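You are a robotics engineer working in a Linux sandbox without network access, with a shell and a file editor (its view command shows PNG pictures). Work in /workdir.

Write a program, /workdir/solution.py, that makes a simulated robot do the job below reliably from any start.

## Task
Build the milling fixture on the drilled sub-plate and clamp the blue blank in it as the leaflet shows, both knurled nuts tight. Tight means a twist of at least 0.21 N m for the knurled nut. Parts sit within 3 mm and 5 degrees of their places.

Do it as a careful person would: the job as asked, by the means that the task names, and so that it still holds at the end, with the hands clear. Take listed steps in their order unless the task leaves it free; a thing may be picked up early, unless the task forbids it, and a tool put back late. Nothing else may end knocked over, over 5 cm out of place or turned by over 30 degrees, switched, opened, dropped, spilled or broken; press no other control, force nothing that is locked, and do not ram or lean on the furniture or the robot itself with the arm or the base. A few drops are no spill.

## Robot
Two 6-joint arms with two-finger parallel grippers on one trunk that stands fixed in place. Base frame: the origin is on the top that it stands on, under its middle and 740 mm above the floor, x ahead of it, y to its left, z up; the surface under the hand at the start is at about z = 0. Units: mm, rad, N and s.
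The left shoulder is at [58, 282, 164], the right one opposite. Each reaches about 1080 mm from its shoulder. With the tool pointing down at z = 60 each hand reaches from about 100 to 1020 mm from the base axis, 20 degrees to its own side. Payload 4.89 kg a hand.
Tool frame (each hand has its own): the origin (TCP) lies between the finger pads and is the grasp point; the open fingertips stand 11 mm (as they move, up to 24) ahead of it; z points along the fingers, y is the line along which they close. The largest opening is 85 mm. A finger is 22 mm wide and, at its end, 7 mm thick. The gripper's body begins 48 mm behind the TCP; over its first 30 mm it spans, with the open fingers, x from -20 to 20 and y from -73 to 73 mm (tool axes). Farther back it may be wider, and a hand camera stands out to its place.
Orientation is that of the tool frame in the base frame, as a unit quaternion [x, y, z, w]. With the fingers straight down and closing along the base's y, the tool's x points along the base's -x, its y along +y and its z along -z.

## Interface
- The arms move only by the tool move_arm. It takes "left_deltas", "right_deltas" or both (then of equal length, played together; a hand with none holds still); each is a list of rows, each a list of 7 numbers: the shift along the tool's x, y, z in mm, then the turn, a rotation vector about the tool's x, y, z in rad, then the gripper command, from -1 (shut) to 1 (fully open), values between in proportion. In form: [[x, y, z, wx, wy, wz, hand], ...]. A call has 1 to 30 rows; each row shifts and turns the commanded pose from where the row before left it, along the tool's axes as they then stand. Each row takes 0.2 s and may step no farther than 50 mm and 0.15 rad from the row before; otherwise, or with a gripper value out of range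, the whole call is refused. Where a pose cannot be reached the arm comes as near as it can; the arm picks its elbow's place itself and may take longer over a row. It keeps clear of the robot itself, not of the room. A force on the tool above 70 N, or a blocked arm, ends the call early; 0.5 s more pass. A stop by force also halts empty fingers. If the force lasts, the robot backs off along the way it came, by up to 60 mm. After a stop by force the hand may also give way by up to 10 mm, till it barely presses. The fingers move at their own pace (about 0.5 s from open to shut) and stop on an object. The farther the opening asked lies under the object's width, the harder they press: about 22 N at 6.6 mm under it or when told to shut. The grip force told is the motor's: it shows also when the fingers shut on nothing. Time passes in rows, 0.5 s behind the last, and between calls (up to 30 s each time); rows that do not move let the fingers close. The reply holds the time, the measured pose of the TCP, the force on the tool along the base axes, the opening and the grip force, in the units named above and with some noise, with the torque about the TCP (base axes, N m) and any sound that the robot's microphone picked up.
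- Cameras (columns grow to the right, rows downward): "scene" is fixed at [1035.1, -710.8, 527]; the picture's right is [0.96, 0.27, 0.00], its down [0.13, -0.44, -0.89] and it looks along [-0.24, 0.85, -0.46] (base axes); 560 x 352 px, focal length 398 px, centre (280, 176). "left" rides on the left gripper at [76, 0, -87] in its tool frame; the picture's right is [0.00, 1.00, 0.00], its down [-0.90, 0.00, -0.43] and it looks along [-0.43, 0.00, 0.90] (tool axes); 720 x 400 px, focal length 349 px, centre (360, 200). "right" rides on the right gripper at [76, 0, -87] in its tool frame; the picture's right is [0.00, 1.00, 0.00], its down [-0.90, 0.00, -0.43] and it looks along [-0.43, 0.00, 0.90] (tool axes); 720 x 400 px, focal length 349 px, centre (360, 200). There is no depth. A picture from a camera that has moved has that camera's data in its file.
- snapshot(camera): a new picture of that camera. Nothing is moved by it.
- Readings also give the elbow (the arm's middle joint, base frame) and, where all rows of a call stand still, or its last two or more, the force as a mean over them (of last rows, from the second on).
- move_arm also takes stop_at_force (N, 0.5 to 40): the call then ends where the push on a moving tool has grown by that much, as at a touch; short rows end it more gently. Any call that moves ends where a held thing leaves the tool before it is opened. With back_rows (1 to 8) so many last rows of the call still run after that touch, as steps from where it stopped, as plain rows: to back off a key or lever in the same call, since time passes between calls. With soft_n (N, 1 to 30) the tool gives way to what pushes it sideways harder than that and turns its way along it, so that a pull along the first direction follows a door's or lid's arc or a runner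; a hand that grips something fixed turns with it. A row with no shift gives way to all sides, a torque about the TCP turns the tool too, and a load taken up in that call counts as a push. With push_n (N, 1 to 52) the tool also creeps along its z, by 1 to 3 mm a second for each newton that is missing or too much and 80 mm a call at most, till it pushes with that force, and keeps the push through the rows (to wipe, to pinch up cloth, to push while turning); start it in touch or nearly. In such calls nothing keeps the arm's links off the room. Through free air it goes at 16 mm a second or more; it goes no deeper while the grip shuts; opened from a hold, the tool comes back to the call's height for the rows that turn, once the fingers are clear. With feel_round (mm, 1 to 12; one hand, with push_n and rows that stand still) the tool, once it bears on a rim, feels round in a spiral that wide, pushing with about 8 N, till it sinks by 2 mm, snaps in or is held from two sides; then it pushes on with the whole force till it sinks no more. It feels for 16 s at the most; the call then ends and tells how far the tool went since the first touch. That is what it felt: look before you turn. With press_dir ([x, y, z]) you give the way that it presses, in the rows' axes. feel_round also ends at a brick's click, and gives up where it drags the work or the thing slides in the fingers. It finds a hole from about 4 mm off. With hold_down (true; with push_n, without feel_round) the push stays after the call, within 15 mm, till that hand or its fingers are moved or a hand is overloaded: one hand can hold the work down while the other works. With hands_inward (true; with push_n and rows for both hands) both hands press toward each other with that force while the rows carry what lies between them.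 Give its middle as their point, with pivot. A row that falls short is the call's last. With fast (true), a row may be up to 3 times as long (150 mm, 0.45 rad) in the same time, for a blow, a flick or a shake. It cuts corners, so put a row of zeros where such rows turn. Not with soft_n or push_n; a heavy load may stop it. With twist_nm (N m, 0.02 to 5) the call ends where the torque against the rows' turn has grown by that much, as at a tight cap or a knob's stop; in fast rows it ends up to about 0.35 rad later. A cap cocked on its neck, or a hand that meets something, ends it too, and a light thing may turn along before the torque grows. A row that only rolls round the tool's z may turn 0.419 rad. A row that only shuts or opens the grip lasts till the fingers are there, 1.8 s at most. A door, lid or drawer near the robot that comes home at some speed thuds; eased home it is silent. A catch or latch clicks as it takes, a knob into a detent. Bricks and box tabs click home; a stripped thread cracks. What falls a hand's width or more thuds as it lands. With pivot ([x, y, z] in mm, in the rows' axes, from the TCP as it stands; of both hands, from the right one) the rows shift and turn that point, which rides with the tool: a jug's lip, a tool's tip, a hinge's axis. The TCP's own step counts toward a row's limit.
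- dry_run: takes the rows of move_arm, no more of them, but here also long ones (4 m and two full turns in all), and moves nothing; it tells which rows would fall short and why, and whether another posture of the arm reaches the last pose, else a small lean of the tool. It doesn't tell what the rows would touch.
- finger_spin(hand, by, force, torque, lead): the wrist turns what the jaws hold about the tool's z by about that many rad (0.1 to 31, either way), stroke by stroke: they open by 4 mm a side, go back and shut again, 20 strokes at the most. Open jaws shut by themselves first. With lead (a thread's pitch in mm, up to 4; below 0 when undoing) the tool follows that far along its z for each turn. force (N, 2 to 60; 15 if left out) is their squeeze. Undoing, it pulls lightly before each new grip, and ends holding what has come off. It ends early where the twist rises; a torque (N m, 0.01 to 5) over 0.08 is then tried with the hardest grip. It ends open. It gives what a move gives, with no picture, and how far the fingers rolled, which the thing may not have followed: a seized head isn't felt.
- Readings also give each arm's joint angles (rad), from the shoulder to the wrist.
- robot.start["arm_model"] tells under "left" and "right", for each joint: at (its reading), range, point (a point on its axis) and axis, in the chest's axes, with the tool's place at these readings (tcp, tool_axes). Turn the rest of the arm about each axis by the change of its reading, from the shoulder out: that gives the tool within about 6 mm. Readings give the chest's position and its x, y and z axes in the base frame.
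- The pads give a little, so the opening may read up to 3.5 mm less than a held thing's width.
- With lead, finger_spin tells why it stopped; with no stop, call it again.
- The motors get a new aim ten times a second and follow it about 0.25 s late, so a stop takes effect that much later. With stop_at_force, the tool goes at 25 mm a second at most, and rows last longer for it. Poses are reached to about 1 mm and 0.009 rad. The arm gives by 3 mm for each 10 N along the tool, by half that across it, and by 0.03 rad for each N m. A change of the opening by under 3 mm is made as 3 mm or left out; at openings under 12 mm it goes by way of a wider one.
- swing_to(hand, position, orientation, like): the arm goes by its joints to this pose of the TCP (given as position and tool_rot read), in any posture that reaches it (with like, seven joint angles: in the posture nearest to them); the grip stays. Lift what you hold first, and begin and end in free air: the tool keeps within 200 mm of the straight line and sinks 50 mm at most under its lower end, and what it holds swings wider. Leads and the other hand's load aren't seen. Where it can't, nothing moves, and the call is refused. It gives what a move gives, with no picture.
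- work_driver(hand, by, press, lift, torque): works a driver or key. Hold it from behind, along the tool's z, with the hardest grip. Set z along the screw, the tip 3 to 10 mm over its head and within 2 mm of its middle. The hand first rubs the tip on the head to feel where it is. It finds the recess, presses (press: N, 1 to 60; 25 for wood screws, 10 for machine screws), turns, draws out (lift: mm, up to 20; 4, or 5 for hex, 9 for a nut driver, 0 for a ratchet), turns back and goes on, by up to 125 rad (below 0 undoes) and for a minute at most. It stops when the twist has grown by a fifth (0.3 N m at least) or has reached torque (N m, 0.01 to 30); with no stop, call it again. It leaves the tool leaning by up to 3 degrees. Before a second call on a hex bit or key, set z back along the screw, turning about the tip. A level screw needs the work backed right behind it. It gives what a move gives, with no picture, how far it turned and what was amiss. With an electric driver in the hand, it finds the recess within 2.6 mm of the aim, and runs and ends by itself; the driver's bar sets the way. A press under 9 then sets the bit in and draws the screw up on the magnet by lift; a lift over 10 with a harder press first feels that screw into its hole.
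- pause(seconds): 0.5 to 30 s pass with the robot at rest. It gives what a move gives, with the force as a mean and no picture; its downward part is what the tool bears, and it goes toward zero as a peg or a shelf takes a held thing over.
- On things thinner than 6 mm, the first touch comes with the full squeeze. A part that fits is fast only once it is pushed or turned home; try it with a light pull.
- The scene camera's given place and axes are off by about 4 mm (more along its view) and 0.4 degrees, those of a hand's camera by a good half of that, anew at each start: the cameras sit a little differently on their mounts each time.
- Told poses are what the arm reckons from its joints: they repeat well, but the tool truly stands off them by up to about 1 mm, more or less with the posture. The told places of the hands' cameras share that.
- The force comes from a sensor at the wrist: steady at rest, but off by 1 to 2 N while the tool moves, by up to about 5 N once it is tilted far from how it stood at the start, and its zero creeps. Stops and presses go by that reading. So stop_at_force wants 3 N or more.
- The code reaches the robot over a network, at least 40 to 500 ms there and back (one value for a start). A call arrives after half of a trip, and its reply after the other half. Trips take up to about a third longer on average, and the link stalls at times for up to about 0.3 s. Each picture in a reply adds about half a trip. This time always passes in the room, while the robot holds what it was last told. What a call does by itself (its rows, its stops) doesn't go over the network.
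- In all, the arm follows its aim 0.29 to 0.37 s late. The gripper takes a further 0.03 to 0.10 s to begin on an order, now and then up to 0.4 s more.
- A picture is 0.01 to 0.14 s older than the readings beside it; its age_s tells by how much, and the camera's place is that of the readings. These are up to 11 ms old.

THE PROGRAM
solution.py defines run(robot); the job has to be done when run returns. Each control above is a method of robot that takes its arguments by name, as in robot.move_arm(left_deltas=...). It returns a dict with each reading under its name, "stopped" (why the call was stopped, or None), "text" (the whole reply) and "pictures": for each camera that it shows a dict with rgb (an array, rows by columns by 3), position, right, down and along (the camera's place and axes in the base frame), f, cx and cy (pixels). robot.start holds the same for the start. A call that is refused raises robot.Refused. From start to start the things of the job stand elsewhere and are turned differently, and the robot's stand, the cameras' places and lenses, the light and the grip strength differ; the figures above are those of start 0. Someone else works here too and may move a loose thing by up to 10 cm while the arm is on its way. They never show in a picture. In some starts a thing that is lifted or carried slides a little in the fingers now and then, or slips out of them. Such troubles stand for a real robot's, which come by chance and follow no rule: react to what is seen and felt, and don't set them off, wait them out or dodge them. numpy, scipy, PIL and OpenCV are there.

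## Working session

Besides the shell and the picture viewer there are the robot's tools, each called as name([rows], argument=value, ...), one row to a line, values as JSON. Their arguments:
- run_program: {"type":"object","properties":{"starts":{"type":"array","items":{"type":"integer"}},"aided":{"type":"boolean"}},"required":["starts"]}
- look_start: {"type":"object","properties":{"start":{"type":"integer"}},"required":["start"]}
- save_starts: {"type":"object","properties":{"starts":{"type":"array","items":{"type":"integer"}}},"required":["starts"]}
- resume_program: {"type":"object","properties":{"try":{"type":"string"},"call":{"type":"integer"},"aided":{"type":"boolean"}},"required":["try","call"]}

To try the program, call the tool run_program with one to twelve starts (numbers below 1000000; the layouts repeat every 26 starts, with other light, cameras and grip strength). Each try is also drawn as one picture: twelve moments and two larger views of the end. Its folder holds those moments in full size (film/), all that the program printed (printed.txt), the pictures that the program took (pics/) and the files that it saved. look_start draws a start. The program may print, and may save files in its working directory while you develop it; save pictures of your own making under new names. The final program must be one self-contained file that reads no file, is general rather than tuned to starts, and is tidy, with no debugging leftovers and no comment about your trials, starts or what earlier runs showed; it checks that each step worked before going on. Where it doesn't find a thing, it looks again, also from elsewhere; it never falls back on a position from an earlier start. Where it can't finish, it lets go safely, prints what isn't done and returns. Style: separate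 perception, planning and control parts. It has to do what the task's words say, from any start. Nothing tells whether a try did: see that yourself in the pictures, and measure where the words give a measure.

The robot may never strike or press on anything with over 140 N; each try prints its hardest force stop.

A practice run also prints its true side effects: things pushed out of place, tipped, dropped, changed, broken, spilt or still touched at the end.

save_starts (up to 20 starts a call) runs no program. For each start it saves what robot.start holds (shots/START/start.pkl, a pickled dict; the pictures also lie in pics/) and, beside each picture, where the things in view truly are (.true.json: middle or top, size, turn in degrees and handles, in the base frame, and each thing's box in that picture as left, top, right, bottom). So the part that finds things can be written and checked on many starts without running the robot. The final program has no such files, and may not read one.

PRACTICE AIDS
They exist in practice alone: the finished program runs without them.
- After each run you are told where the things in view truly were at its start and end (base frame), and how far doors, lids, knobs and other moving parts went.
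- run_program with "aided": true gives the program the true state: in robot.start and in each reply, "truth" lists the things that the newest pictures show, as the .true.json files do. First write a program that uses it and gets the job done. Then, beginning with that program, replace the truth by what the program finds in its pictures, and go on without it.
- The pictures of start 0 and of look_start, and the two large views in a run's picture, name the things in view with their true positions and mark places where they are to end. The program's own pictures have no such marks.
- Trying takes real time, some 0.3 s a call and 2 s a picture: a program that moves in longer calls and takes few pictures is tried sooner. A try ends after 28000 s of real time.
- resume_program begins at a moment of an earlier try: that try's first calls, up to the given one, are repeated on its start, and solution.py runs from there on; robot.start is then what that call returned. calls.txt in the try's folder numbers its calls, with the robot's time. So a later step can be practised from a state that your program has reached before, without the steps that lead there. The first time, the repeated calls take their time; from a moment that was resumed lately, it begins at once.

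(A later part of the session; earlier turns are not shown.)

```bash
cd /workdir && cat src/e_job.py
```

```text
# ======================================================================================
# The job
# ======================================================================================

NUT_TORQUE, NUT_PITCH = 0.32, 1.25
ASIDE = -95.0           # a stand with its middle at this y is out of the left arm's way
MOST_MOVES = 16         # for one step of the leaflet
TABLE_SPOTS = [(850, 110), (900, 340), (700, 340), (970, 80), (850, 480), (700, 100), (650, 500)]
RACK_SPOTS = [(840, -190), (690, -150), (960, -140), (750, -340), (920, -340)]
STAND_SPOTS = [(540, 90), (230, 110)]
NEAR_SPOTS = [(520, 360), (520, -300), (520, 90)]

# The leaflet's steps: each part with its place in the plate's frame.
STEPS = ([("button", pose((*at, PLATE_TOP))) for at in BUTTON_HOLES]
         + [("pin", pose((*at, PLATE_TOP))) for at in PIN_HOLES]
         + [("post", pose((*at, PLATE_TOP))) for at in POST_HOLES]
         + [("blank", pose((0, 0, 36)))]
         + [("strap", flat_pose(*at, 60, np.pi * (at[0] > 0)) @ pose((-STRAP_STUD_HOLE, 0, 0))) for at in STUDS[::-1]]
         + [("washer", pose((*at, 72))) for at in STUDS[::-1]]
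         + [("nut", pose((*at, 80))) for at in STUDS[::-1]])


def sits_at(kind, frame, goal, above=2.5):
    """Whether a part at this pose counts as being at the goal."""
    angle = min(np.linalg.norm(turn_vector(like[:3, :3].T @ frame[:3, :3])) for like in alike(kind, goal))
    square = angle < deg(5) if kind in BLOCKS else frame[:3, 2] @ goal[:3, 2] > np.cos(deg(5))
    return square and apart(frame, goal) < 3.5 and -2.5 < frame[2, 3] - goal[2, 3] < above


def is_on_stud(part, goal):
    """Whether this is a nut that has been started on the stud at its goal."""
    return part.kind == "nut" and sits_at("nut", part.pose, goal, above=10.0)


class Workplace:
    """What is known of the things on the table, and the looking that keeps it true."""

    def __init__(self, robot):
        self.left, self.right = Arm(robot, "left"), Arm(robot, "right")
        self.active = self.left
        self.plate = self.rack = None
        self.stands = {}        # each leaflet stand, with the pose it was found in
        self.holes = []         # poses in which a peg stands in the rack or the plate
        self.loose = []         # parts that have been found but are not yet in their places
        self.latest = None      # the one of them that was found or set down last
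        self.placed = []
        self.steps = list(STEPS)

    def bodies(self, without=None):
        known = [self.plate, self.rack, *self.stands, *self.loose, *self.placed]
        return [body for body in known if body is not None and body is not without]

    def missing(self):
        return Counter(kind for kind, _ in self.steps) - Counter(part.kind for part in self.loose)

    def book(self, part):
        self.loose.append(part)
        self.latest = part
        return part

    def park(self, arm):
        if np.linalg.norm((arm.reach.rest - arm.tool)[:3, 3]) > 10:
            arm.travel(arm.reach.rest, self.bodies())

    def use(self, arm):
        """Gets the other arm out of this one's way."""
        self.park(self.right if arm is self.left else self.left)
        self.active = arm

    def view_of(self, point, distance, arms=None, **options):
        """A picture of a point by the first of these arms that can take one, or None."""
        for arm in arms or sorted((self.left, self.right), key=lambda arm: arm is not self.active):
            tool = plan_view(arm.reach, arm.mount, arm.tool, np.array(point), distance, self.bodies(), **options)
            if tool is not None:
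                self.use(arm)
                arm.travel(tool, self.bodies(), 85.0)
                arm.play([], rest=1)
                return arm.look()
        return None

    def views_of(self, spots, distance, arms=None, rounds=2):
        """Pictures of one spot after another, and then of each again from elsewhere."""
        taken = {spot: [] for spot in spots}
        for spot in spots * rounds:
            view = self.view_of(spot, distance, arms, earlier=taken[spot])
            if view:
                taken[spot].append(view)
                yield view

    # ---- the first look round

    def survey(self):
        for arm in (self.left, self.right):
            arm.unfold()
        self.survey_plate()
        sightings = [self.survey_stand(spot) for spot in STAND_SPOTS]
        self.calibrate(self.left)
        for stand, views in filter(None, sightings):
            for view in views:
                view.camera = view.told @ self.left.mount_error
            self.stands[stand] = stand.pose = refit_stand(views, stand.pose)[0]
        self.survey_loose()
        self.calibrate(self.right)
        self.survey_rack()

    def survey_plate(self):
        for distance in (620, 560):
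            for view in self.views_of(on_table(TABLE_SPOTS), distance, [self.left], 1):
                frame = find_plate(view)
                if frame is not None:
                    self.plate = Body("plate", frame)
                    return
        raise Setback("the sub-plate was not found")

    def survey_stand(self, spot):
        """Looks for a stand until two views agree on it. Returns it with the views that show it, or None."""
        sightings, agreed = [], []
        for view in self.views_of([(spot[0], spot[1] + aside, 130) for aside in (0, 90, -90)], 500, [self.left]):
            frame, quality = find_stand(view, self.bodies())
            if quality > GOOD_FIT:
                sightings.append((quality, frame, view))
                agreed = [sighting for sighting in sightings if is_near(sighting[1], frame, 30, deg(10))]
                if len(agreed) > 1:
                    break
        if not sightings:
            return None
        agreed = sorted(agreed if len(agreed) > 1 else sightings, key=lambda sighting: -sighting[0])[:len(agreed)]
        stand = Body("stand", agreed[0][1])
        self.stands[stand] = stand.pose
        return stand, [view for _, _, view in agreed]

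    def calibrate(self, arm):
        """Finds a camera's true mounting; the right arm is then matched to the left by the sub-plate."""
        toward = unit((self.plate.middle - arm.reach.base) * (1, 1, 0))
        heading = np.arctan2(toward[1], toward[0])
        views = [self.view_of(self.plate.middle - 45 * toward, distance, [arm], yaws=[heading + deg(yaw)])
                 for distance, yaw in ((360, 0), (260, 0), (260, 70), (260, -70))]
        views = [view for view in views if view]
        mount_error, frame, quality = calibrate(views, self.plate.pose, list(self.stands))
        if quality < GOOD_FIT:
            raise Setback(f"the {arm.side} camera could not be matched to the sub-plate")
        arm.mount_error, arm.palette = mount_error, Palette.around(views[0], frame)
        if arm is self.left:
            self.plate.pose = frame
        arm.correct(self.plate.pose @ inverse(frame))

    def survey_loose(self):
        """Looks over the table until every part that lies on it has been seen."""
        wanted = sorted(kind for kind, _ in STEPS if kind not in PEGS)
        fixed, found = [self.plate, *self.stands], []
        for view in self.views_of(on_table(TABLE_SPOTS), 400, [self.left], 1):
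            found += find_loose(view, fixed)
            self.loose = []
            for _, body in sorted(found, key=lambda item: -item[0]):
                if self.missing()[body.kind] and all(apart(body.pose, other.pose) > 18 for other in self.loose):
                    self.loose.append(body)
            if sorted(body.kind for body in self.loose) == wanted:
                return

    def survey_rack(self):
        self.rack = next(filter(None, map(find_rack, self.views_of(on_table(RACK_SPOTS), 380, [self.right]))), None)
        if self.rack is None:
            raise Setback("the rack was not found")
        counts, pegs = Counter(kind for kind, _ in STEPS if kind in PEGS), []
        for view in self.views_of([tuple(self.rack.middle)], 260, [self.right], 3):
            pegs = max(pegs, find_pegs(view, self.rack, counts), key=len)
            if len(pegs) == counts.total():
                break
        self.loose += pegs
        self.holes = [peg.pose for peg in pegs] + [self.plate.pose @ place for kind, place in STEPS if kind in PEGS]

    # ---- keeping track of the parts

    def sight(self, arm, part, span=6.0, yaw_span=deg(4)):
        """Updates a part's pose from the hand's camera. Returns whether it is about where it was."""
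        view, turns = arm.look(), part.kind in BLOCKS or not is_upright(part.pose)
        frame, quality = locate(view, part.kind, part.pose, self.bodies(part), span, yaw_span * turns)
        if quality < (0.42 if part.kind in BLOCKS else 0.27):
            return False
        if part.kind == "post" and post_seems_reversed([view], frame, self.bodies(part)) > 0.15:
            return False
        ray = unit(frame[:3, 3] - view.eye)
        grazing, ahead = np.clip((0.55 + ray[2]) / 0.3, 0, 1), unit(ray * (1, 1, 0))
        part.pose = shifted(frame, grazing * ((part.pose - frame)[:3, 3] @ ahead) * ahead)
        return True

    def sight_stand(self, stand):
        """Updates a leaflet stand's pose from the first of some views that shows it well."""
        for view in self.views_of([tuple(stand.middle)], 500, [self.left], 3):
            frame, quality = refit_stand([view], stand.pose)
            if quality < GOOD_FIT:
                frame, quality = find_stand(view, self.bodies(stand))
            if quality > GOOD_FIT and is_near(frame, stand.pose, 400, deg(45)):
                stand.pose = frame
                return

    def inspect(self, point, expected=False):
        """Looks at a point from several sides and books a missing part that lies there. Returns it."""
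        views, centres = [], []
        for _ in range(3):
            view = self.view_of(point, 270, earlier=views)
            if view:
                strays = [p for p in find_strays(view, self.bodies()) if np.linalg.norm(p - point) < 60]
                if not (strays or views or expected):
                    return None
                point = min(strays, key=lambda stray: np.linalg.norm(stray - point), default=point)
                views.append(view)
                centres.append(point)
        places = [*itertools.product(PEGS, self.holes), *((kind, self.plate.pose @ at) for kind, at in self.steps)]
        fits = []
        for first, centre in enumerate(centres if len(views) > 1 else ()):
            for kind in self.missing():
                guesses = [frame for name, frame in places if name == kind and apart(frame, pose(centre)) < 25]
                fits.append((kind, *identify(views[first:] + views[:first], kind, centre, self.bodies(), guesses)))
            if any(quality > GOOD_FIT for _, _, quality in fits):
                break
        for kind, frame, quality in sorted(fits, key=lambda fit: -fit[2]):
            if quality > (GOOD_FIT if kind in BLOCKS else FAIR_FIT):
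                return self.book(Body(kind, frame))
        return None

    def forget_moved(self, view):
        """Strikes off the loose parts that this view should show and does not."""
        for part in list(self.loose):
            others = self.bodies(part)
            shown = view.shows(apply(part.pose, part.shape.skin), others).mean() > 0.9
            close = part.distance(view.eye[None])[0] < 480
            if shown and close and locate(view, part.kind, part.pose, others, 4.0)[1] < 0.25:
                self.loose.remove(part)

    def search(self, near):
        """Looks for the missing parts, first round a point and then farther and farther from it."""
        spots = on_table([near[:2], *TABLE_SPOTS, *RACK_SPOTS, *NEAR_SPOTS])
        spots.sort(key=lambda spot: np.linalg.norm(np.subtract(spot, near)))
        dismissed = []
        for view in self.views_of(spots[:1] + spots, 380):
            self.forget_moved(view)
            for point in sorted(find_strays(view, self.bodies()), key=lambda point: np.linalg.norm(point - near)):
                known = sum(np.linalg.norm(point - other) < 30 for other in dismissed) > 1
                if 380 < point[0] < 1100 and -480 < point[1] < 560 and not known and not self.inspect(point):
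                    dismissed.append(point)
                if not self.missing():
                    return


def on_table(spots):
    return [(float(x), float(y), 0.0) for x, y in spots]


class Job(Workplace):
    """Builds the fixture step by step, and picks up again after a setback."""

    def __init__(self, robot):
        super().__init__(robot)
        self.last_seen = np.array((*TABLE_SPOTS[0], 0.0))       # where a missing part is looked for first
        self.shunned = []                                       # hand poses that have failed in this step

    # ---- the leaflet stands

    def slide_once(self, stand, goal):
        """Slides a leaflet stand by its top edge, taking just its weight, and looks where it ends."""
        arm = self.left
        self.use(arm)
        grip = plan_slide(arm.reach, stand, goal, self.bodies(stand))
        if grip is None:
            raise Setback("a leaflet stand cannot be slid")
        grasp = stand.pose @ grip
        arm.travel(backed(grasp, STANDOFF), self.bodies(), STAND_GAP)
        arm.settle(backed(grasp, STANDOFF))
        if arm.probe(grasp, 4.0) < 5 and arm.shut(3.0):
            with suppress(Setback):
                arm.go(raised(arm.tool, 2.0))
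                arm.go(raised(goal @ grip, 2.0), 10.0, 0.02)
                arm.go(raised(arm.tool, -2.0))
            moved = arm.tool @ inverse(grip)
            stand.pose = flat_pose(*moved[:2, 3], 0, yaw_of(moved))
        arm.open(STAND_GAP)
        arm.go(backed(arm.tool, STANDOFF))
        self.sight_stand(stand)

    def slide(self, stand, goal):
        for _ in range(4):
            if is_near(stand.pose, goal, 15, deg(8)):
                return
            self.slide_once(stand, goal)
        raise Setback("a leaflet stand does not stay where it is slid")

    def options(self, part):
        """Both arms as things stand, then each with some of the stands slid out of its way."""
        aside = {stand: shifted(home, (0, ASIDE - home[1, 3], 0)) for stand, home in self.stands.items()}
        found = []
        for arm, wanted in ((self.right, self.stands), (self.left, aside)):
            movable = [stand for stand in wanted if apart(stand.pose, wanted[stand]) > 30]
            for count in range(len(movable) + 1):
                for group in itertools.combinations(movable, count):
                    obstacles = [Body("stand", wanted[body]) if body in group else body for body in self.bodies(part)]
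                    found.append(Option(arm, obstacles, {stand: wanted[stand] for stand in group}))
        return sorted(found, key=lambda option: len(option.slides))

    # ---- handling the parts

    def reach_for(self, part, move, gap):
        """Comes up to a part, looks at it afresh and returns the hand's pose on it.

        The part is off the books from here on, until it has been seen at rest again.
        """
        arm = move.option.arm
        self.use(arm)
        part.pose = move.start
        arm.travel(backed(part.pose @ move.grip, STANDOFF), self.bodies(), gap)
        there = self.sight(arm, part)
        grasp, self.last_seen = part.pose @ move.grip, part.middle
        if there and np.any(arm.reach.margins([grasp], gap, self.bodies(part)) < (1.0, 3.0, -0.3)):
            raise Setback(f"the {part.kind} needs another grip")
        self.loose.remove(part)
        if not there:
            raise Setback(f"the {part.kind} is not where it was")
        arm.settle(backed(grasp, 30.0))
        return grasp

    def grasp(self, part, move):
        arm = move.option.arm
        grasp = self.reach_for(part, move, opening(move.width))
        if arm.probe(grasp, 6.0) > 3:
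            raise Setback(f"the fingers met something on their way to the {part.kind}")
        arm.settle(grasp)
        if not arm.shut(move.width):
            raise Setback(f"the fingers missed the {part.kind}")
        arm.load = Body(part.kind, shifted(inverse(move.grip), (inverse(arm.tool) @ grasp)[:3, 3] * (1, 0, 1)))

    def line_up(self, arm, goal, height):
        """Brings the held part over its goal by sight. Returns the hand's pose with the part home."""
        arm.travel(raised(goal @ inverse(arm.load.pose), height), self.bodies())
        if not arm.holds():
            raise Setback(f"the {arm.load.kind} has slipped out of the fingers")
        arm.play([], rest=1)
        view = arm.look()
        arm.load.pose = find_held(view, arm.load)[0]
        for base in (self.plate, self.rack):
            if base.distance(goal[None, :3, 3] * (1, 1, 0)) <= 0:
                blockers = self.bodies(base) + [Body(arm.load.kind, view.tool @ arm.load.pose)]
                seen, quality = refine([view], base.shape, base.pose, blockers, (1.5, 1.5, 0.7, 0, 0, 0.003),
                                       reaches=(9, 6, 4, 3, 2, 1.5))
                goal = seen @ inverse(base.pose) @ goal if quality > 0.35 else goal
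        home = goal @ inverse(arm.load.pose)
        arm.settle(raised(home, height - 5))
        return home

    def put(self, arm, goal):
        """Sets the held part down at its goal, feeling for the hole or stud if there is one."""
        kind = arm.load.kind
        height, fitted = clearing_height(kind, goal, self.bodies()), rest_level(kind, goal) > 1
        floor = (goal @ inverse(arm.load.pose))[2, 3]       # the hand's height at the end if nothing has slid
        for _ in range(3):
            home = self.line_up(arm, goal, height)
            arm.probe(raised(home, min(floor - home[2, 3], 0) - 3.0))
            if fitted and arm.height - floor > 6.0:
                arm.feel_down()
            if fitted and 1.5 < arm.height - floor < 7.0:
                arm.probe(raised(arm.tool, -10.0), 10.0)
            if arm.height < max(floor + 7.0, home[2, 3] + 3.0) and arm.holds():
                return self.release(arm, kind, goal, home)
            arm.go(raised(arm.tool, home[2, 3] + height - arm.height), 5.0)
        raise Setback(f"the {kind} does not go home")

    def release(self, arm, kind, goal, home):
        """Lets go of a part and books it where it is seen; looks closely unless it was felt to seat."""
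        part, seated = Body(kind, goal), abs(arm.height - home[2, 3]) < 3.0
        self.last_seen = part.middle
        arm.open(opening(arm.width))
        arm.withdraw(self.bodies() + [part])
        if seated and self.sight(arm, part, 4.0) and sits_at(kind, part.pose, goal):
            part.pose = goal if rest_level(kind, goal) > RACK_TOP + 1 else part.pose
            return self.book(part)
        return self.inspect(self.last_seen, expected=True)

    def screw_on(self, arm, goal):
        """Starts the held nut on its stud, then runs it down."""
        home = self.line_up(arm, goal, clearing_height("nut", goal, self.bodies()) + 2)
        arm.probe(raised(home, 2.0), 4.0)
        arm.feel_down(6.0, 3.0)
        arm.roll(min(4.5, ROLL_LIMIT + arm.reach.solve(arm.tool[None])[1][0]), push_n=5.0)
        if not arm.holds() or apart(arm.tool, home) > 4.5:
            raise Setback("the nut did not start on its stud")
        return self.tighten(arm, goal, home)

    def tighten(self, arm, goal, home):
        """Spins the nut down until the wrist has felt the full twist twice in a row."""
        self.last_seen, felt = goal[:3, 3], []
        while len(felt) < 8 and arm.height > home[2, 3] - 6:
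            felt.append(arm.spin(NUT_TORQUE, NUT_PITCH))
            if felt[-2:] == [True, True]:
                return self.release(arm, "nut", goal, raised(home, 0.5))
        raise Setback("the nut does not come tight")

    def shove(self, part, move):
        """Drags a part along under the fingertips, or pushes it with their side."""
        arm = move.option.arm
        touch = self.reach_for(part, move, move.width)
        if move.manner == "drag":
            arm.settle(raised(touch, 6.0))
            arm.probe(raised(touch, -6.0), 4.0)
            if abs(arm.height - touch[2, 3]) > 4.5:
                raise Setback(f"the fingers did not land on the {part.kind}")
            arm.go(raised(arm.tool, -3.5))
        elif arm.probe(touch) > 4:
            raise Setback(f"the fingers met something on their way to the {part.kind}")
        grip, path = inverse(part.pose) @ arm.tool, drag_path(part.pose, move.goal)
        arm.play([frame @ grip for frame in path], stop_at_force=25.0)
        part.pose = arm.tool @ inverse(grip)
        arm.go(raised(arm.tool, 10.0))
        part.pose = flat_pose(*part.pose[:2, 3], 0, yaw_of(part.pose)) if lies_flat(move.start) else part.pose
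        self.last_seen = part.middle
        arm.withdraw(self.bodies() + [part])
        if lies_flat(move.start) and self.sight(arm, part, 14.0, deg(24)):
            return self.book(part)
        return self.inspect(self.last_seen, expected=True)

    def let_go(self, arm):
        """Empties the hand without dropping anything, and draws it back."""
        if arm.load is not None:
            self.last_seen = arm.tool[:3, 3] * (1, 1, 0)
            if arm.gap > 2:
                with suppress(Setback):
                    self.set_aside(arm)
        if arm.command == -1.0:
            arm.open(opening(arm.gap) + 4)
        with suppress(Setback):
            arm.withdraw(self.bodies())

    def set_aside(self, arm):
        """Lowers whatever the hand holds onto a free spot of the table."""
        load = Body(arm.load.kind, arm.tool @ arm.load.pose)
        drop = apply(load.pose, load.shape.corners)[:, 2].min()
        for spot in free_spots(load.kind, load.middle, self.bodies()):
            tool = shifted(arm.tool, spot - load.middle * (1, 1, 0) - drop * UP)
            if np.all(arm.reach.margins([raised(tool, 5.0), raised(tool, 30.0)], 85.0, self.bodies()) > 0):
                arm.travel(raised(tool, 30.0), self.bodies())
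                arm.probe(raised(tool, -20.0))
                self.last_seen = spot
                return

    # ---- the leaflet's steps

    def moves(self, part, goal):
        """Tries one way after another to bring a part nearer to its goal, the plainest first."""
        kind, options = part.kind, self.options(part)
        if is_on_stud(part, goal):
            yield plan_move(options, kind, part.pose, goal)
            return
        usual = [option for option in options if not (option.slides and kind in PEGS)]
        spots = free_spots(kind, goal[:3, 3], [body for option in options for body in option.obstacles])
        stops = table_stops(kind, spots, np.eye(3))
        if kind in PEGS:
            others = [body for body in self.loose + self.placed if body is not part]
            stops = [hole for hole in self.holes if apart(hole, part.pose) > 5 and apart(hole, goal) > 5
                     and all(body.distance(hole[None, :3, 3] + 5 * UP) > 13 for body in others)]
        yield plan_move(usual, kind, part.pose, goal, [], True, self.shunned)
        yield plan_move(usual, kind, part.pose, goal, stops, True, self.shunned)
        yield plan_move(options, kind, part.pose, goal, [], False, self.shunned)
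        yield plan_move(options, kind, part.pose, goal, stops, False, self.shunned)
        if kind in BLOCKS and lies_flat(part.pose):
            yield from (plan_drag(option, kind, part.pose, goal) for option in options)
        stops += table_stops(kind, spots, ON_ITS_SIDE)
        as_it_lies = squared(kind, part.pose, deg(55))[:3, :3]
        if max(as_it_lies[2]) < 0.9 or as_it_lies[2, 1] > 0.9:
            stops += table_stops(kind, spots, as_it_lies)
        yield plan_move(options, kind, part.pose, goal, stops, False, self.shunned)
        manners = ["push"] if kind in PEGS else ["push", "drag"]
        for shift, manner, option in itertools.product(shove_shifts(part, self.bodies(part)), manners, options):
            yield plan_shove(option, part, shift, manner, self.shunned)

    def plan(self, part, goal):
        return next(filter(None, self.moves(part, goal)), None)

    def make(self, part, move, goal):
        """Makes one move. Returns the part that is seen where it ends, if any."""
        for stand, there in move.option.slides.items():
            self.slide(stand, there)
        if move.manner != "carry":
            return self.shove(part, move)
        arm = move.option.arm
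        self.grasp(part, move)
        if is_on_stud(part, goal):
            return self.tighten(arm, goal, goal @ move.grip)
        arm.go(raised(arm.tool, clearing_height(part.kind, part.pose, self.bodies())), 5.0)
        screws = part.kind == "nut" and sits_at("nut", move.goal, goal)
        return (self.screw_on if screws else self.put)(arm, move.goal)

    def advance(self, kind, goal):
        """Moves a part of this kind toward its goal. Returns it once it is seen to be there."""
        parts = [part for part in self.loose if part.kind == kind]
        for part in sorted(parts, key=lambda part: (part is not self.latest, apart(part.pose, goal))):
            if kind != "nut" and sits_at(kind, part.pose, goal):
                return part
            move = self.plan(part, goal)
            if move is not None:
                self.shunned.append(move.start @ move.grip)
                part = self.make(part, move, goal)
                if move.manner == "carry":
                    self.shunned.pop()
                return part if part is not None and part.kind == kind and sits_at(kind, part.pose, goal) else None
        self.last_seen = parts[0].middle
        self.loose.remove(parts[0])
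        raise Setback(f"no hand can take the {kind} as it seems to lie")

    def do_step(self, kind, goal):
        self.shunned, given_up, bumped = [], Counter(), False
        for _ in range(MOST_MOVES):
            try:
                for stand in self.stands if bumped else ():
                    self.sight_stand(stand)
                bumped = False
                if self.missing() - given_up:
                    self.search(self.last_seen)
                    given_up = self.missing()
                if all(part.kind != kind for part in self.loose):
                    break
                part = self.advance(kind, goal)
                if part is not None:
                    return part
            except Setback as trouble:
                print(f"Trying again: {trouble}.")
                bumped = "blocked" in str(trouble)
                self.let_go(self.active)
        raise Setback(f"a {kind} could not be put in its place")

    def build(self):
        while self.steps:
            kind, place = self.steps[0]
            part = self.do_step(kind, self.plate.pose @ place)
            self.loose.remove(part)
            self.placed.append(part)
            self.steps.pop(0)

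    def tidy_up(self):
        """Slides the leaflet stands back and takes the hands clear."""
        for stand, home in self.stands.items():
            self.sight_stand(stand)
            self.slide(stand, home)
        for arm in (self.left, self.right):
            self.park(arm)


def persist(job, action, tries):
    """Does something; whatever goes wrong, empties the hand and tries again. Returns whether it was done."""
    for _ in range(tries):
        try:
            action()
            return True
        except Exception as trouble:
            print(f"Setback: {trouble}.")
            with suppress(Setback):
                job.let_go(job.active)
    return False


def run(robot):
    job = Job(robot)
    if persist(job, job.survey, 3):
        persist(job, job.build, 2)
    if not persist(job, job.tidy_up, 3):
        print("Not done: the leaflet stands may not be back in their places.")
    if job.steps:
        print("Not done: still to be fitted are", ", ".join(kind for kind, _ in job.steps) + ".")
    else:
        print("Done: the fixture is built and both nuts are tight.")
```

```bash
cd /workdir && cat src/b_perception.py
```

```text
# ======================================================================================
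# Perception
# ======================================================================================

class View:
    """One picture, with its camera's pose (x right, y down, z along) and the hand that took it."""

    def __init__(self, picture, mount_error=np.eye(4), tool=None, gap=85.0, palette=None, arm_error=np.eye(4)):
        axes = np.stack([picture["right"], picture["down"], picture["along"]], 1)
        self.told = arm_error @ pose(picture["position"], Rotation.from_matrix(axes).as_matrix())
        self.camera = self.told @ mount_error
        self.f, self.centre = picture["f"], np.array([picture["cx"], picture["cy"]]) - 0.5
        self.rgb = cv2.GaussianBlur(picture["rgb"].astype(np.float32), (0, 0), 0.7)
        self.size = np.array(self.rgb.shape[1::-1])
        self.tool, self.gap, self.palette = tool, gap, palette

    @property
    def eye(self):
        return self.camera[:3, 3]

    def pixels(self, local):
        """Pixels of points given in the camera's frame."""
        return self.centre + self.f * local[..., :2] / np.maximum(local[..., 2:], 1.0)

    def project(self, points):
        return self.pixels(apply(inverse(self.camera), points))

    def on_level(self, pixels, z):
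        """Where the rays through these pixels meet a level plane."""
        flat = (np.asarray(pixels, float) - self.centre) / self.f
        rays = np.concatenate([flat, np.ones_like(flat[..., :1])], -1) @ self.camera[:3, :3].T
        return self.eye + rays * ((z - self.eye[2]) / np.minimum(rays[..., 2:], -1e-3))

    def sample(self, pixels, image=None):
        pixels = pixels.astype(np.float32)
        return cv2.remap(self.rgb if image is None else image, pixels[..., 0], pixels[..., 1],
                         cv2.INTER_LINEAR, borderMode=cv2.BORDER_REPLICATE)

    def hand_mask(self, margin=1.0):
        """The pixels that the fingers cover."""
        mask = np.zeros(self.rgb.shape[:2], np.uint8)
        if self.tool is not None:
            spheres = finger_spheres(self.gap)
            local = apply(inverse(self.camera) @ self.tool, spheres[:, :3])
            radii = self.f * (spheres[:, 3] + margin) * np.linalg.norm(local, axis=1) / local[:, 2] ** 2
            for (u, v), radius, depth in zip(self.pixels(local), radii, local[:, 2]):
                if depth > 20:
                    cv2.circle(mask, (round(u), round(v)), round(radius), 1, -1)
        return mask > 0

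    def shows(self, points, blockers=()):
        """Which points lie in the picture with neither a finger nor a body before them."""
        pixels = self.project(points)
        clear = np.all((pixels > 3) & (pixels < self.size - 4), axis=1)
        if self.tool is not None:
            spheres = finger_spheres(self.gap)
            centres = apply(self.tool, spheres[:, :3]) - self.eye
            length = np.linalg.norm(points - self.eye, axis=1, keepdims=True)
            along = np.clip(((points - self.eye) / length) @ centres.T, 0, length)
            reach = ((points - self.eye) / length) @ centres.T
            square = (centres ** 2).sum(1) - 2 * along * reach + along ** 2
            clear &= np.all(square > (spheres[:, 3] + 1.3) ** 2, axis=1)
        for body in blockers:
            back = inverse(body.pose)
            lifted = points + 3.0 * unit(self.eye - points)
            clear &= ~body.shape.hides(apply(back, self.eye), apply(back, lifted), 0.4)
        return clear & (points[:, 2] > -3)

    def visible_edges(self, shape, frame, blockers):
        edges = shape.outline(apply(inverse(frame), self.eye))
        return edges[self.shows(apply(frame, edges[:, :3]), blockers)] if len(edges) else edges

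    def edge_pixels(self, edges, to_camera):
        """Pixels of edge points, and the edges' normals in the picture."""
        pixels = self.pixels(apply(to_camera, edges[:, :3]))
        tangents = unit(self.pixels(apply(to_camera, edges[:, :3] + 0.2 * edges[:, 3:])) - pixels)
        return pixels, tangents[:, ::-1] * (1, -1)

    def contrast(self, pixels, normals):
        """How strongly the colour changes along the normals, relative to the brightness there."""
        before, after = self.sample(pixels - 0.8 * normals), self.sample(pixels + 0.8 * normals)
        return np.linalg.norm(after - before, axis=-1) / ((after + before).mean(-1) / 2 + 45)

    @cached_property
    def edge_maps(self):
        """For each of some directions, how surely each pixel lies on an edge with that normal."""
        right, down = (cv2.Sobel(self.rgb, -1, *order, scale=0.2) for order in ((1, 0), (0, 1)))
        brightness = self.rgb.mean(2) + 45
        return np.array([edge_support(np.linalg.norm(right * np.cos(a) + down * np.sin(a), axis=2) / brightness)
                         for a in np.arange(12) * np.pi / 12], np.float32)

    def agreement(self, edges, frame, shifts):
        """For each shift (base axes), the share of the pieces of an outline that lie on edges."""
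        edges = edges[::1 + len(edges) // 120]
        _, normals = self.edge_pixels(edges, inverse(self.camera) @ frame)
        ways = np.round(np.arctan2(normals[:, 1], normals[:, 0]) * 12 / np.pi).astype(int) % 12
        local = apply(inverse(self.camera) @ frame, edges[:, :3])[None] + (shifts @ self.camera[:3, :3])[:, None]
        pixels = np.clip(np.round(self.pixels(local)), 0, self.size - 1).astype(int)
        return self.edge_maps[ways, pixels[..., 1], pixels[..., 0]].mean(1)


EDGE_CONTRAST = 0.10


def edge_support(contrast):
    return contrast ** 2 / (contrast ** 2 + EDGE_CONTRAST ** 2)


def nearest_edges(view, pixels, normals, reach):
    """Offset of the best edge within reach along each normal, and how sure that edge is."""
    offsets = np.arange(-reach - 0.5, reach + 0.6, 0.5)
    contrast = view.contrast(pixels[:, None] + offsets[None, :, None] * normals[:, None], normals[:, None])
    left, middle, right = contrast[:, :-2], contrast[:, 1:-1], contrast[:, 2:]
    merit = np.sqrt(middle) * ((middle >= left) & (middle > right)) * np.exp(-(offsets[1:-1] / reach) ** 2)
    rows, best = np.arange(len(pixels)), merit.argmax(1)
    left, middle, right = left[rows, best], middle[rows, best], right[rows, best]
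    fine = 0.25 * (right - left) / np.maximum(2 * middle - left - right, 1e-6)
    return offsets[1:-1][best] + np.clip(fine, -0.5, 0.5), edge_support(middle) * (merit[rows, best] > 0)


def fit_edges(views, edges, to_camera, spread, reaches=(4, 3, 2, 2, 1.5)):
    """Fits parameters, zero at first, so that each view's edges lie on edges of its picture.

    to_camera(parameters, view) places the edges before the camera; spread is the parameters'
    standard deviation before the fit. Returns the parameters and the share of edges matched.
    """
    spread = np.asarray(spread, float)
    values, quality = np.zeros(len(spread)), 0.0
    pairs = [(view, part) for view, part in zip(views, edges) if len(part)]
    for reach in reaches if pairs else ():
        slopes, offsets, weights = [], [], []
        for view, part in pairs:
            pixels, normals = view.edge_pixels(part, to_camera(values, view))
            offset, weight = nearest_edges(view, pixels, normals, reach)
            moved = [view.pixels(apply(to_camera(values + nudge, view), part[:, :3]))
                     for nudge in np.diag(spread * 0.01)]
            slopes.append(np.stack([((m - pixels) * normals).sum(1) * 100 for m in moved], 1))
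            offsets.append(offset)
            weights.append(weight)
        slope, offset, weight = np.vstack(slopes), np.concatenate(offsets), np.concatenate(weights)
        step = np.zeros(len(spread))
        for _ in range(5):
            trust = weight / (1 + ((offset - slope @ step) / (0.35 * reach)) ** 2)
            step = np.linalg.solve((slope.T * trust) @ slope + np.eye(len(spread)),
                                   (slope.T * trust) @ offset - values / spread)
        values = values + step * spread
        quality = float(np.mean(weight * np.exp(-0.5 * ((offset - slope @ step) / 0.8) ** 2)))
    return values, quality


def nudged(frame, values, axes=np.eye(3), about=None):
    """The pose shifted by values[:3] and turned by values[3:], both along the given axes."""
    about = frame[:3, 3] if about is None else about
    rotation = turn(axes @ values[3:])
    return pose(about + axes @ values[:3] + rotation @ (frame[:3, 3] - about), rotation @ frame[:3, :3])


def best_shift(view, shape, frame, blockers, shifts):
    """The shift (of those given, base axes) that brings a shape's outline best onto edges."""
    edges = view.visible_edges(shape, frame, blockers)
    if len(edges) < 12:
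        return frame, 0.0
    scores = view.agreement(edges, frame, shifts)
    return shifted(frame, shifts[scores.argmax()]), float(scores.max())


def grid(span, step, a=(1, 0, 0), b=(0, 1, 0)):
    ticks = np.arange(-round(span / step), round(span / step) + 1) * step
    return (ticks[:, None, None] * np.array(a) + ticks[None, :, None] * np.array(b)).reshape(-1, 3)


def refine(views, shape, frame, blockers, spread, axes=np.eye(3), about=None, reaches=(4, 3, 2, 2, 1.5)):
    """Fits a pose to the pictures; spread holds the uncertainty of its three shifts and turns."""
    edges = [view.visible_edges(shape, frame, blockers) for view in views]
    if sum(map(len, edges)) < 12:
        return frame, 0.0
    values, quality = fit_edges(views, edges, lambda v, view: inverse(view.camera) @ nudged(frame, v, axes, about),
                                np.maximum(spread, 1e-6), reaches)
    return nudged(frame, values, axes, about), quality


def locate(view, kind, frame, blockers, span=5.0, yaw_span=0.0):
    """Finds a resting part close to where it is expected. Returns its pose and the fit's quality."""
    shape = SHAPES[kind]
    step = max(0.7, np.linalg.norm(frame[:3, 3] - view.eye) / view.f * 1.3)
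    yaws = np.linspace(-yaw_span, yaw_span, 1 + 2 * int(yaw_span / deg(2)))
    tries = [best_shift(view, shape, nudged(frame, np.array([0, 0, 0, 0, 0, yaw])), blockers, grid(span, step))
             for yaw in yaws]
    frame = max(tries, key=lambda found: found[1])[0]
    return refine([view], shape, frame, blockers, (3, 3, 0.1, 0, 0, 0.05 if yaw_span else 0), reaches=(2.5, 2, 1.5))


def dark_spots(view):
    """Pixels of small round spots that are much darker than what surrounds them."""
    grey = view.rgb.mean(2)
    around = cv2.morphologyEx(grey, cv2.MORPH_CLOSE, np.ones((25, 25), np.uint8))
    _, _, stats, centres = cv2.connectedComponentsWithStats((grey < 0.62 * around).astype(np.uint8))
    width, height, area = stats[1:, 2], stats[1:, 3], stats[1:, 4]
    keep = (area > 12) & (area < 500) & (area > 0.55 * width * height) & (np.abs(np.log(width / height)) < 0.6)
    return centres[1:][keep]


def find_plate(view):
    """The sub-plate's pose from its pattern of holes, or None."""
    pattern = np.array(BUTTON_HOLES + PIN_HOLES + POST_HOLES + SCREWS) @ (1, 1j)
    spots = view.on_level(dark_spots(view), PLATE_TOP)[:, :2] @ (1, 1j)
    best, most = None, 7.0
    for i, j in itertools.permutations(range(len(spots)), 2):
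        for m, n in ((3, 6), (4, 5), (0, 4), (5, 6), (7, 10), (8, 9)):
            factor = (spots[j] - spots[i]) / (pattern[n] - pattern[m])
            if abs(abs(factor) - 1) < 0.035:
                origin = spots[i] - factor * pattern[m]
                miss = np.abs(origin + factor * pattern[:, None] - spots).min(1)
                matched = np.exp(-(miss / 4) ** 2).sum()
                if matched > most:
                    best, most = flat_pose(origin.real, origin.imag, 0, np.angle(factor)), matched
    return best


def calibrate(views, plate, blockers):
    """Finds how a hand's camera truly sits on its mount, from several views of the sub-plate.

    Returns that error as a pose in the camera's frame, the plate's pose and the fit's quality.
    """
    shape, spread = SHAPES["plate"], np.array([2.5] * 3 + [0.005] * 3 + [4, 4, 0.05, 1e-4, 1e-4, 0.02])
    points, pixels = [], []
    for view in views:
        seen = locate(view, "plate", plate, blockers, span=9, yaw_span=deg(2))[0]
        seen = refine([view], shape, seen, blockers, (3, 3, 3, 0.005, 0.005, 0.01), reaches=(4, 4, 3, 2, 1.5))[0]
        points.append(view.visible_edges(shape, seen, blockers))
        pixels.append(view.project(apply(seen, points[-1][:, :3])))

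    def to_camera(values, view):
        return inverse(view.told @ nudged(np.eye(4), values[:6])) @ nudged(plate, values[6:])

    def misfit(scaled):
        errors = [view.pixels(apply(to_camera(scaled * spread, view), edges[:, :3])) - wanted
                  for view, edges, wanted in zip(views, points, pixels)]
        return np.concatenate([error.ravel() * 0.3 for error in errors] + [scaled])

    rough = least_squares(misfit, np.zeros(12)).x * spread
    fine, quality = fit_edges(views, points, lambda v, view: to_camera(rough + v, view), spread / 2, (2, 1.5, 1.5))
    return nudged(np.eye(4), (rough + fine)[:6]), nudged(plate, (rough + fine)[6:]), quality


def hue(rgb):
    """Red and blue against green, which shade hardly changes."""
    logs = np.log(rgb + 10.0)
    return logs[..., ::2] - logs[..., 1:2]


@dataclass
class Palette:
    """The hues of the table and of bare metal, as one camera sees them."""
    table: np.ndarray
    metal: np.ndarray

    @classmethod
    def around(cls, view, plate):
        points = grid(220, 10)
        inside = (abs(points[:, 0]) < 150) & (abs(points[:, 1]) < 55)
        beside = (abs(points[:, 1]) > 85) & (abs(points[:, 1]) < 130)
        samples = [apply(plate, points[beside]), apply(plate, points[inside] + PLATE_TOP * UP)]
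        return cls(*(np.median(hue(view.sample(view.project(p[view.shows(p)])[None])[0]), axis=0) for p in samples))

    def classes(self, view):
        """Masks of the pixels that are grey or warm, blue, and red."""
        hues = hue(cv2.GaussianBlur(view.rgb, (0, 0), 0.8))
        way = self.metal - self.table
        greyness = (hues - self.table) @ way / (way @ way)
        red = hues[..., 0] - self.metal[0] > 0.45
        return greyness > 0.55, (hues[..., 1] - self.table[1] > 0.2) & (greyness < 0.3), red


def footprint(view, bodies, grow=3, solids=slice(None)):
    """The pixels that these bodies cover."""
    mask = np.zeros(view.rgb.shape[:2], np.uint8)
    for body in bodies:
        for solid in body.shape.solids[solids]:
            local = apply(inverse(view.camera) @ body.pose, solid.corners)
            if local[:, 2].min() > 10:
                cv2.fillConvexPoly(mask, cv2.convexHull(view.pixels(local).clip(-2e4, 2e4).astype(np.int32)), 1)
    return cv2.dilate(mask, np.ones((2 * grow + 1,) * 2, np.uint8)) > 0


def blobs(view, mask, level):
    """The mask's patches as rectangles on a level: pose (x along the longer side), length, width."""
    mask = cv2.morphologyEx((mask & ~view.hand_mask(2.0)).astype(np.uint8), cv2.MORPH_OPEN, np.ones((3, 3), np.uint8))
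< truncated lines 291-309 >
...< 55 and width > 12:
            guesses.append([("washer", frame), ("nut", frame)])
    found = []
    for options in guesses:
        fits = [(kind, *locate(view, kind, frame, fixed, *SEARCH[kind])) for kind, frame in options]
        kind, frame, quality = max(fits, key=lambda fit: fit[2])
        if quality > GOOD_FIT:
            found.append((quality, Body(kind, frame)))
    return found


SEARCH = {"blank": (16, deg(8)), "strap": (12, deg(8)), "washer": (7, 0), "nut": (12, 0)}


def find_rack(view):
    """The red rack that holds the pegs, or None."""
    for frame, length, width in blobs(view, view.palette.classes(view)[2], RACK_TOP / 2):
        if 150 < length < 230 and 70 < width < 130:
            frame, quality = locate(view, "rack", frame, [], 14, deg(4))
            if quality > GOOD_FIT:
                return Body("rack", frame)
    return None


def find_pegs(view, rack, counts):
    """The pegs that stand in the rack; the more intricate kinds claim their places first."""
    holes = [rack.pose @ pose((*at, RACK_TOP)) for at in RACK_HOLES]
    found = []
    for kind in ("post", "pin", "button"):
        fits = sorted((locate(view, kind, hole, [rack], 4.0) for hole in holes), key=lambda fit: -fit[1])
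        wanted = len(found) + counts[kind]
        for frame, quality in fits:
            if len(found) < wanted and quality > GOOD_FIT and all(apart(frame, b.pose) > 25 for b in found):
                found.append(Body(kind, frame))
    return found


def accounted_for(view, bodies):
    """The pixels in which the fingers and the known bodies explain any edge."""
    flat = [body for body in bodies if body.kind in ("plate", "rack", "blank")]
    mask = view.hand_mask(2.5)
    for body in bodies:
        before = [other for other in flat if other is not body and other.middle[2] > body.middle[2] + 10]
        own = footprint(view, [body], 2, slice(body in flat, None)).astype(np.uint8)
        edges = view.visible_edges(body.shape, body.pose, before) if body in flat else ()
        if len(edges):
            ends = [view.project(apply(body.pose, edges[:, :3] + half * edges[:, 3:])) for half in (-0.6, 0.6)]
            cv2.polylines(own, np.round(np.stack(ends, 1)).astype(np.int32), False, 1, 5)
            for rim in (apply(body.pose, mark[:, :3]) for mark in body.shape.marks):
                if view.shows(rim, before).all():
                    cv2.fillConvexPoly(own, np.round(view.project(rim)).astype(np.int32), 1)
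        if body not in flat and not view.shows(apply(body.pose, body.shape.skin), before).any():
            continue
        mask |= own > 0
    return mask


def find_strays(view, bodies):
    """Points where something small shows that is not a known body, the most distinct first."""
    grey, blue, _ = view.palette.classes(view)
    known, covered = accounted_for(view, bodies), footprint(view, bodies, 2)
    edges = (view.edge_maps.max(0) > 0.7) & ~known
    mask = cv2.morphologyEx(((edges & covered) | ((grey | blue) & ~covered & ~known)).astype(np.uint8),
                            cv2.MORPH_CLOSE, cv2.getStructuringElement(cv2.MORPH_ELLIPSE, (11, 11)))
    found = []
    for contour in cv2.findContours(mask, cv2.RETR_LIST, cv2.CHAIN_APPROX_SIMPLE)[0]:
        if cv2.contourArea(contour, True) >= 0 or contour.min() < 1 or np.any(contour > view.size - 2):
            continue
        patch = cv2.drawContours(np.zeros_like(mask), [contour], 0, 1, -1)
        bulk = cv2.moments(cv2.distanceTransform(patch, cv2.DIST_L2, 3) ** 2)
        centre = np.array([bulk["m10"], bulk["m01"]]) / bulk["m00"]
        ray = np.array([view.on_level(centre, z) for z in np.arange(110.0, 7.0, -2.0)])
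        landed = np.min([body.distance(ray) for body in bodies], axis=0) < 8
        point = ray[landed.argmax() if landed.any() else -1]
        scale, sides = np.linalg.norm(point - view.eye) / view.f, cv2.minAreaRect(contour)[1]
        if min(sides) * scale > 6 and 11 < max(sides) * scale < 190:
            found.append((edges[patch > 0].sum() * scale ** 2, point))
    return [point for weight, point in sorted(found, key=lambda item: -item[0]) if weight > 25]


@cache
def attitudes(kind):
    """Rotations that cover the ways in which a dropped part may come to lie."""
    if kind not in BLOCKS:
        return [turn((0, 0, yaw)) @ turn((0, tilt, 0)) for tilt in deg(np.arange(0, 181, 15))
                for yaw in np.linspace(0, 2 * np.pi, 1 + int(36 * np.sin(tilt)), endpoint=False)]
    rolls, yaws = ((0, 25, -25, 90), np.arange(0, 180, 4)) if kind == "blank" else (
        (0, 25, -25, 90, -90, 155, -155, 180), np.arange(0, 360, 6))
    tilts = list(itertools.product((0, 20, -20, 42, -42), rolls)) + [(-90, 0)]
    return [Rotation.from_euler("ZYX", (yaw, *tilt), degrees=True).as_matrix() for yaw in yaws for tilt in tilts]


def identify(views, kind, point, bodies, guesses=()):
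    """Fits a part that lies near a point, in any attitude, to views from several sides.

    Guesses are poses that are tried in any case. Returns the pose and the fit's quality.
    """
    shape, sharp, coarse = SHAPES[kind], [], []
    for view in views:
        known = accounted_for(view, bodies)
        sharp.append((view, (view.edge_maps.max(0) > 0.7) & ~known))
        coarse.append(copy(view))
        coarse[-1].edge_maps = np.array([cv2.GaussianBlur(layer, (0, 0), 1.2)
                                         for layer in np.where(known, np.float32(0.2), view.edge_maps)])
    near = [body for body in bodies if body.distance(point[None])[0] < 2 * shape.radius + 80]

    def agreement(frame, shifts, some_views):
        return sum(view.agreement(shape.outline(apply(inverse(frame), view.eye)), frame, shifts) for view in some_views)

    def rests(frames):
        gap = support_gap(shape, frames, near)
        return np.exp(-(np.minimum(gap, 0) / 5) ** 2) * (0.7 + 0.3 * np.exp(-(np.maximum(gap, 0) / 5) ** 2))

    def sideways(frame):
        shifts = grid(16 + 0.2 * shape.radius, 1.6)
        scores = agreement(frame, shifts, coarse[:1])
        return shifted(frame, shifts[scores.argmax()]), scores.max()

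    def in_depth(frame):
        ray = views[0].eye - apply(frame, shape.middle)
        shifts = (np.arange(3.0, 112.0, 1.5) - apply(frame, shape.middle)[2])[:, None] * ray / ray[2]
        scores = agreement(frame, shifts, coarse)
        best = np.argsort(-scores)[:8]
        scores = scores[best] * rests([shifted(frame, shift) for shift in shifts[best]])
        return shifted(frame, shifts[best[scores.argmax()]]), scores.max()

    def judged(frame):
        part = Body(kind, frame)
        return frame, rests([frame])[0] * np.mean([explains(view, novel, part, near) for view, novel in sharp])

    def polished(frame):
        for reaches in ((5, 4, 3), (3, 2, 2, 1.5)):
            spread = (3, 3, 3, 0.12, 0.12, 0.12 * (kind in BLOCKS))
            frame = refine(views, shape, frame, near, spread, frame[:3, :3], apply(frame, shape.middle), reaches)[0]
        return judged(frame)

    def settled(frame):
        frame = lowered(shape, squared(kind, frame), near)
        spread = (3, 3, 0, 0, 0, 0.1 * (kind in BLOCKS or not is_upright(frame)))
        frame, quality = judged(refine(views, shape, frame, near, spread, about=apply(frame, shape.middle))[0])
        return frame, 1.15 * quality

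    fits = [(pose(point - rotation @ shape.middle, rotation), 0.0) for rotation in attitudes(kind)]
    for stage, count in ((sideways, None), (in_depth, 250), (polished, 30)):
        fits = sorted((stage(frame) for frame, _ in fits[:count]), key=lambda fit: -fit[1])
    fits[1:] = map(settled, [*guesses, *(frame for frame, _ in fits[:8])])
    frame, quality = max(fits, key=lambda fit: fit[1])
    if kind == "post" and post_seems_reversed(views, frame, near) > 0:
        frame = frame @ END_FOR_END
    return standard(kind, frame), quality


END_FOR_END = pose((0, 0, 36), turn((np.pi, 0, 0)))


def post_seems_reversed(views, frame, bodies):
    """How much better a heel post's tip and shank fit the pictures when it is turned end for end."""
    def ends_fit(view, frame):
        frame = locate(view, "post", frame, bodies, 4.0, deg(4) * (not is_upright(frame)))[0]
        edges = view.visible_edges(SHAPES["post"], frame, bodies)
        ends = edges[np.hypot(edges[:, 0], edges[:, 1]) < 5]
        return on_edges(view, ends, frame).mean() if len(ends) > 4 else 0.0

    return np.mean([ends_fit(view, frame @ END_FOR_END) - ends_fit(view, frame) for view in views])


def on_edges(view, edges, frame):
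    """For each piece of an outline, how surely it lies on an edge of the picture."""
    offset, weight = nearest_edges(view, *view.edge_pixels(edges, inverse(view.camera) @ frame), 1.5)
    return weight * np.exp(-0.5 * (offset / 0.8) ** 2)


def explains(view, novel, part, bodies):
    """How well a part's outline lies on edges, and how few of the novel edges it leaves beside it."""
    outline = part.shape.outline(apply(inverse(part.pose), view.eye))
    edges = view.visible_edges(part.shape, part.pose, bodies)
    if len(edges) < 12:
        return 0.2
    matched = on_edges(view, edges, part.pose).sum() + 0.3 * (len(outline) - len(edges))
    covered = (novel & footprint(view, [part], 2)).sum() / (1.0 + (novel & footprint(view, [part], 10)).sum())
    return matched / len(outline) * covered


def turned_in_place(kind, frame, rotation):
    """The part turned about its middle to a new attitude."""
    middle = SHAPES[kind].middle
    return pose(apply(frame, middle) - rotation @ middle, rotation)


def standard(kind, frame):
    """Of the poses in which a part looks the same, the one with its z and then its x uppermost."""
    if kind in ("blank", "washer") and frame[2, 2] < 0:
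        frame = turned_in_place(kind, frame, frame[:3, :3] @ turn((np.pi, 0, 0)))
    if kind not in BLOCKS and not is_upright(frame):
        frame = frame @ flat_pose(0, 0, 0, np.arctan2(frame[2, 1], frame[2, 0]))
    return frame


def squared(kind, frame, within=deg(14)):
    """The part set square to the table if it nearly is."""
    frame = standard(kind, frame)
    axis = frame[:3, np.abs(frame[2, :3]).argmax()]
    if abs(axis[2]) < np.cos(within):
        return frame
    return turned_in_place(kind, frame, align(axis * np.sign(axis[2]), UP) @ frame[:3, :3])


def lowered(shape, frame, bodies):
    """The part moved up or down a little, to where it bears on something."""
    frames = [raised(frame, height) for height in np.arange(6.0, -5.0, -0.25)]
    sunk = support_gap(shape, frames, bodies) < -0.2
    return frames[sunk.argmax() - 1] if sunk.any() and not sunk[0] else frame


def line_support(view, stand, a, b):
    """How well a line of a stand lies on an edge, be it faint; None if the view shows little of it."""
    edges = segment(a, b, np.linalg.norm(b - a) / 40)
    edges = edges[view.shows(apply(stand.pose, edges[:, :3]), [stand])]
    if len(edges) < 7:
        return None
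    pixels, normals = view.edge_pixels(edges, inverse(view.camera) @ stand.pose)
    spots = pixels[None] + np.arange(-1.5, 1.6, 0.5)[:, None, None] * normals
    change = np.median(view.sample(spots + normals) - view.sample(spots - normals), axis=1)
    steady = edge_support(2.5 * np.linalg.norm(change, axis=1).max() / (view.sample(spots).mean() + 45))
    return float(min(steady, edge_support(2.5 * view.contrast(spots, normals[None]).max(0)).mean()))


def stand_quality(view, frame, least_lines):
    """How well the weakest of a stand's lines lie on edges, and whether its top edge ends where it should."""
    stand = Body("stand", frame)
    lines = [share for share in (line_support(view, stand, *line) for line in STAND_LINES) if share is not None]
    ends = [[line_support(view, stand, *(STAND_TOP + side * np.outer(span, STAND_SIDE)))
             for span in ((0.75, 0.93), (1.07, 1.25))] for side in (-1, 1)]
    ends = [within - beyond for within, beyond in ends if None not in (within, beyond)]
    if len(lines) < least_lines or not ends:
        return 0.0
    return float(np.mean(sorted(lines)[:3]) * np.clip(0.4 + 1.5 * np.mean(ends), 0, 1))


def refit_stand(views, frame, least_lines=3):
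    """Fits a stand that is about at this pose. Returns its pose and the fit's quality in the worst view."""
    for _ in range(2):
        frame = refine(views, SHAPES["stand"], frame, [], (8, 8, 0.05, 0, 0, 0.03), reaches=(5, 4, 3, 2))[0]
    return frame, min(stand_quality(view, frame, least_lines) for view in views)


def find_stand(view, others):
    """The pose of the leaflet stand that the view shows best, from its long level edges, and the fit's quality."""
    grey = np.clip(view.rgb.mean(2), 0, 255).astype(np.uint8)
    segments = cv2.createLineSegmentDetector().detect(grey)[0]
    segments = np.zeros((0, 2, 2)) if segments is None else segments.reshape(-1, 2, 2)
    segments = segments[np.argsort(-np.linalg.norm(segments[:, 0] - segments[:, 1], axis=1))[:30]]
    shape, guesses = SHAPES["stand"], []
    for ends, edge in itertools.product(segments, (STAND_TOP, STAND_FOOT, STAND_HEEL)):
        a, b = view.on_level(ends, edge[2])
        spare = STAND_SIDE[1] + 15 - np.linalg.norm(b - a) / 2
        for quarter in (-1, 1) if 0 < spare < 185 else ():
            yaw = np.arctan2(b[1] - a[1], b[0] - a[0]) + quarter * np.pi / 2
            slides = np.linspace(-spare, spare, 101)[:, None] * unit(b - a)
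            guesses.append(best_shift(view, shape, flat_pose(*(a + b) / 2, yaw) @ pose(-edge), [], slides))
    plausible = [frame for frame, _ in sorted(guesses, key=lambda guess: -guess[1])
                 if view.shows(apply(frame, STAND_TOP + np.outer((-0.8, 0.8), STAND_SIDE))).all()
                 and all(other.distance(apply(frame, shape.skin)).min() > 5 for other in others)]
    fits = [refit_stand([view], frame, 4) for frame in plausible[:12]]
    return max(fits, key=lambda fit: fit[1], default=(None, 0.0))


def find_held(view, load):
    """Where a held part sits in the tool frame, even if it has slid down, and the fit's quality.

    One view does not tell depth, so a small offset is laid to the grasp and a large one to a slide.
    """
    axes, grasp = view.tool[:3, :3], view.tool @ load.pose
    pads = apply(view.tool, (0, 0, fingertip(view.gap) - 6))
    spread = (1.0, 0.4, 0.3, 0.002, 0.0004 * load.shape.radius, 0.004)

    def fitted(slide):
        guess = raised(grasp, -slide)
        frame, quality = refine([view], load.shape, guess, [], spread, axes, pads, (8, 5, 4, 3, 2, 1.5))
        offset = (apply(frame @ inverse(guess), pads) - pads) @ axes[:, 0]
        doubt = 0.16 + 0.06 * offset ** 2 if slide else 0.025 * offset ** 2
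        return quality - doubt, frame, quality

    slides = (0, 3, 4.5, 6, 8, 10, 12, 14) if load.kind in BLOCKS or unit(view.eye - pads)[2] < 0.9 else (0,)
    _, frame, quality = max(map(fitted, slides), key=lambda fit: fit[0])
    return inverse(view.tool) @ frame, quality
```

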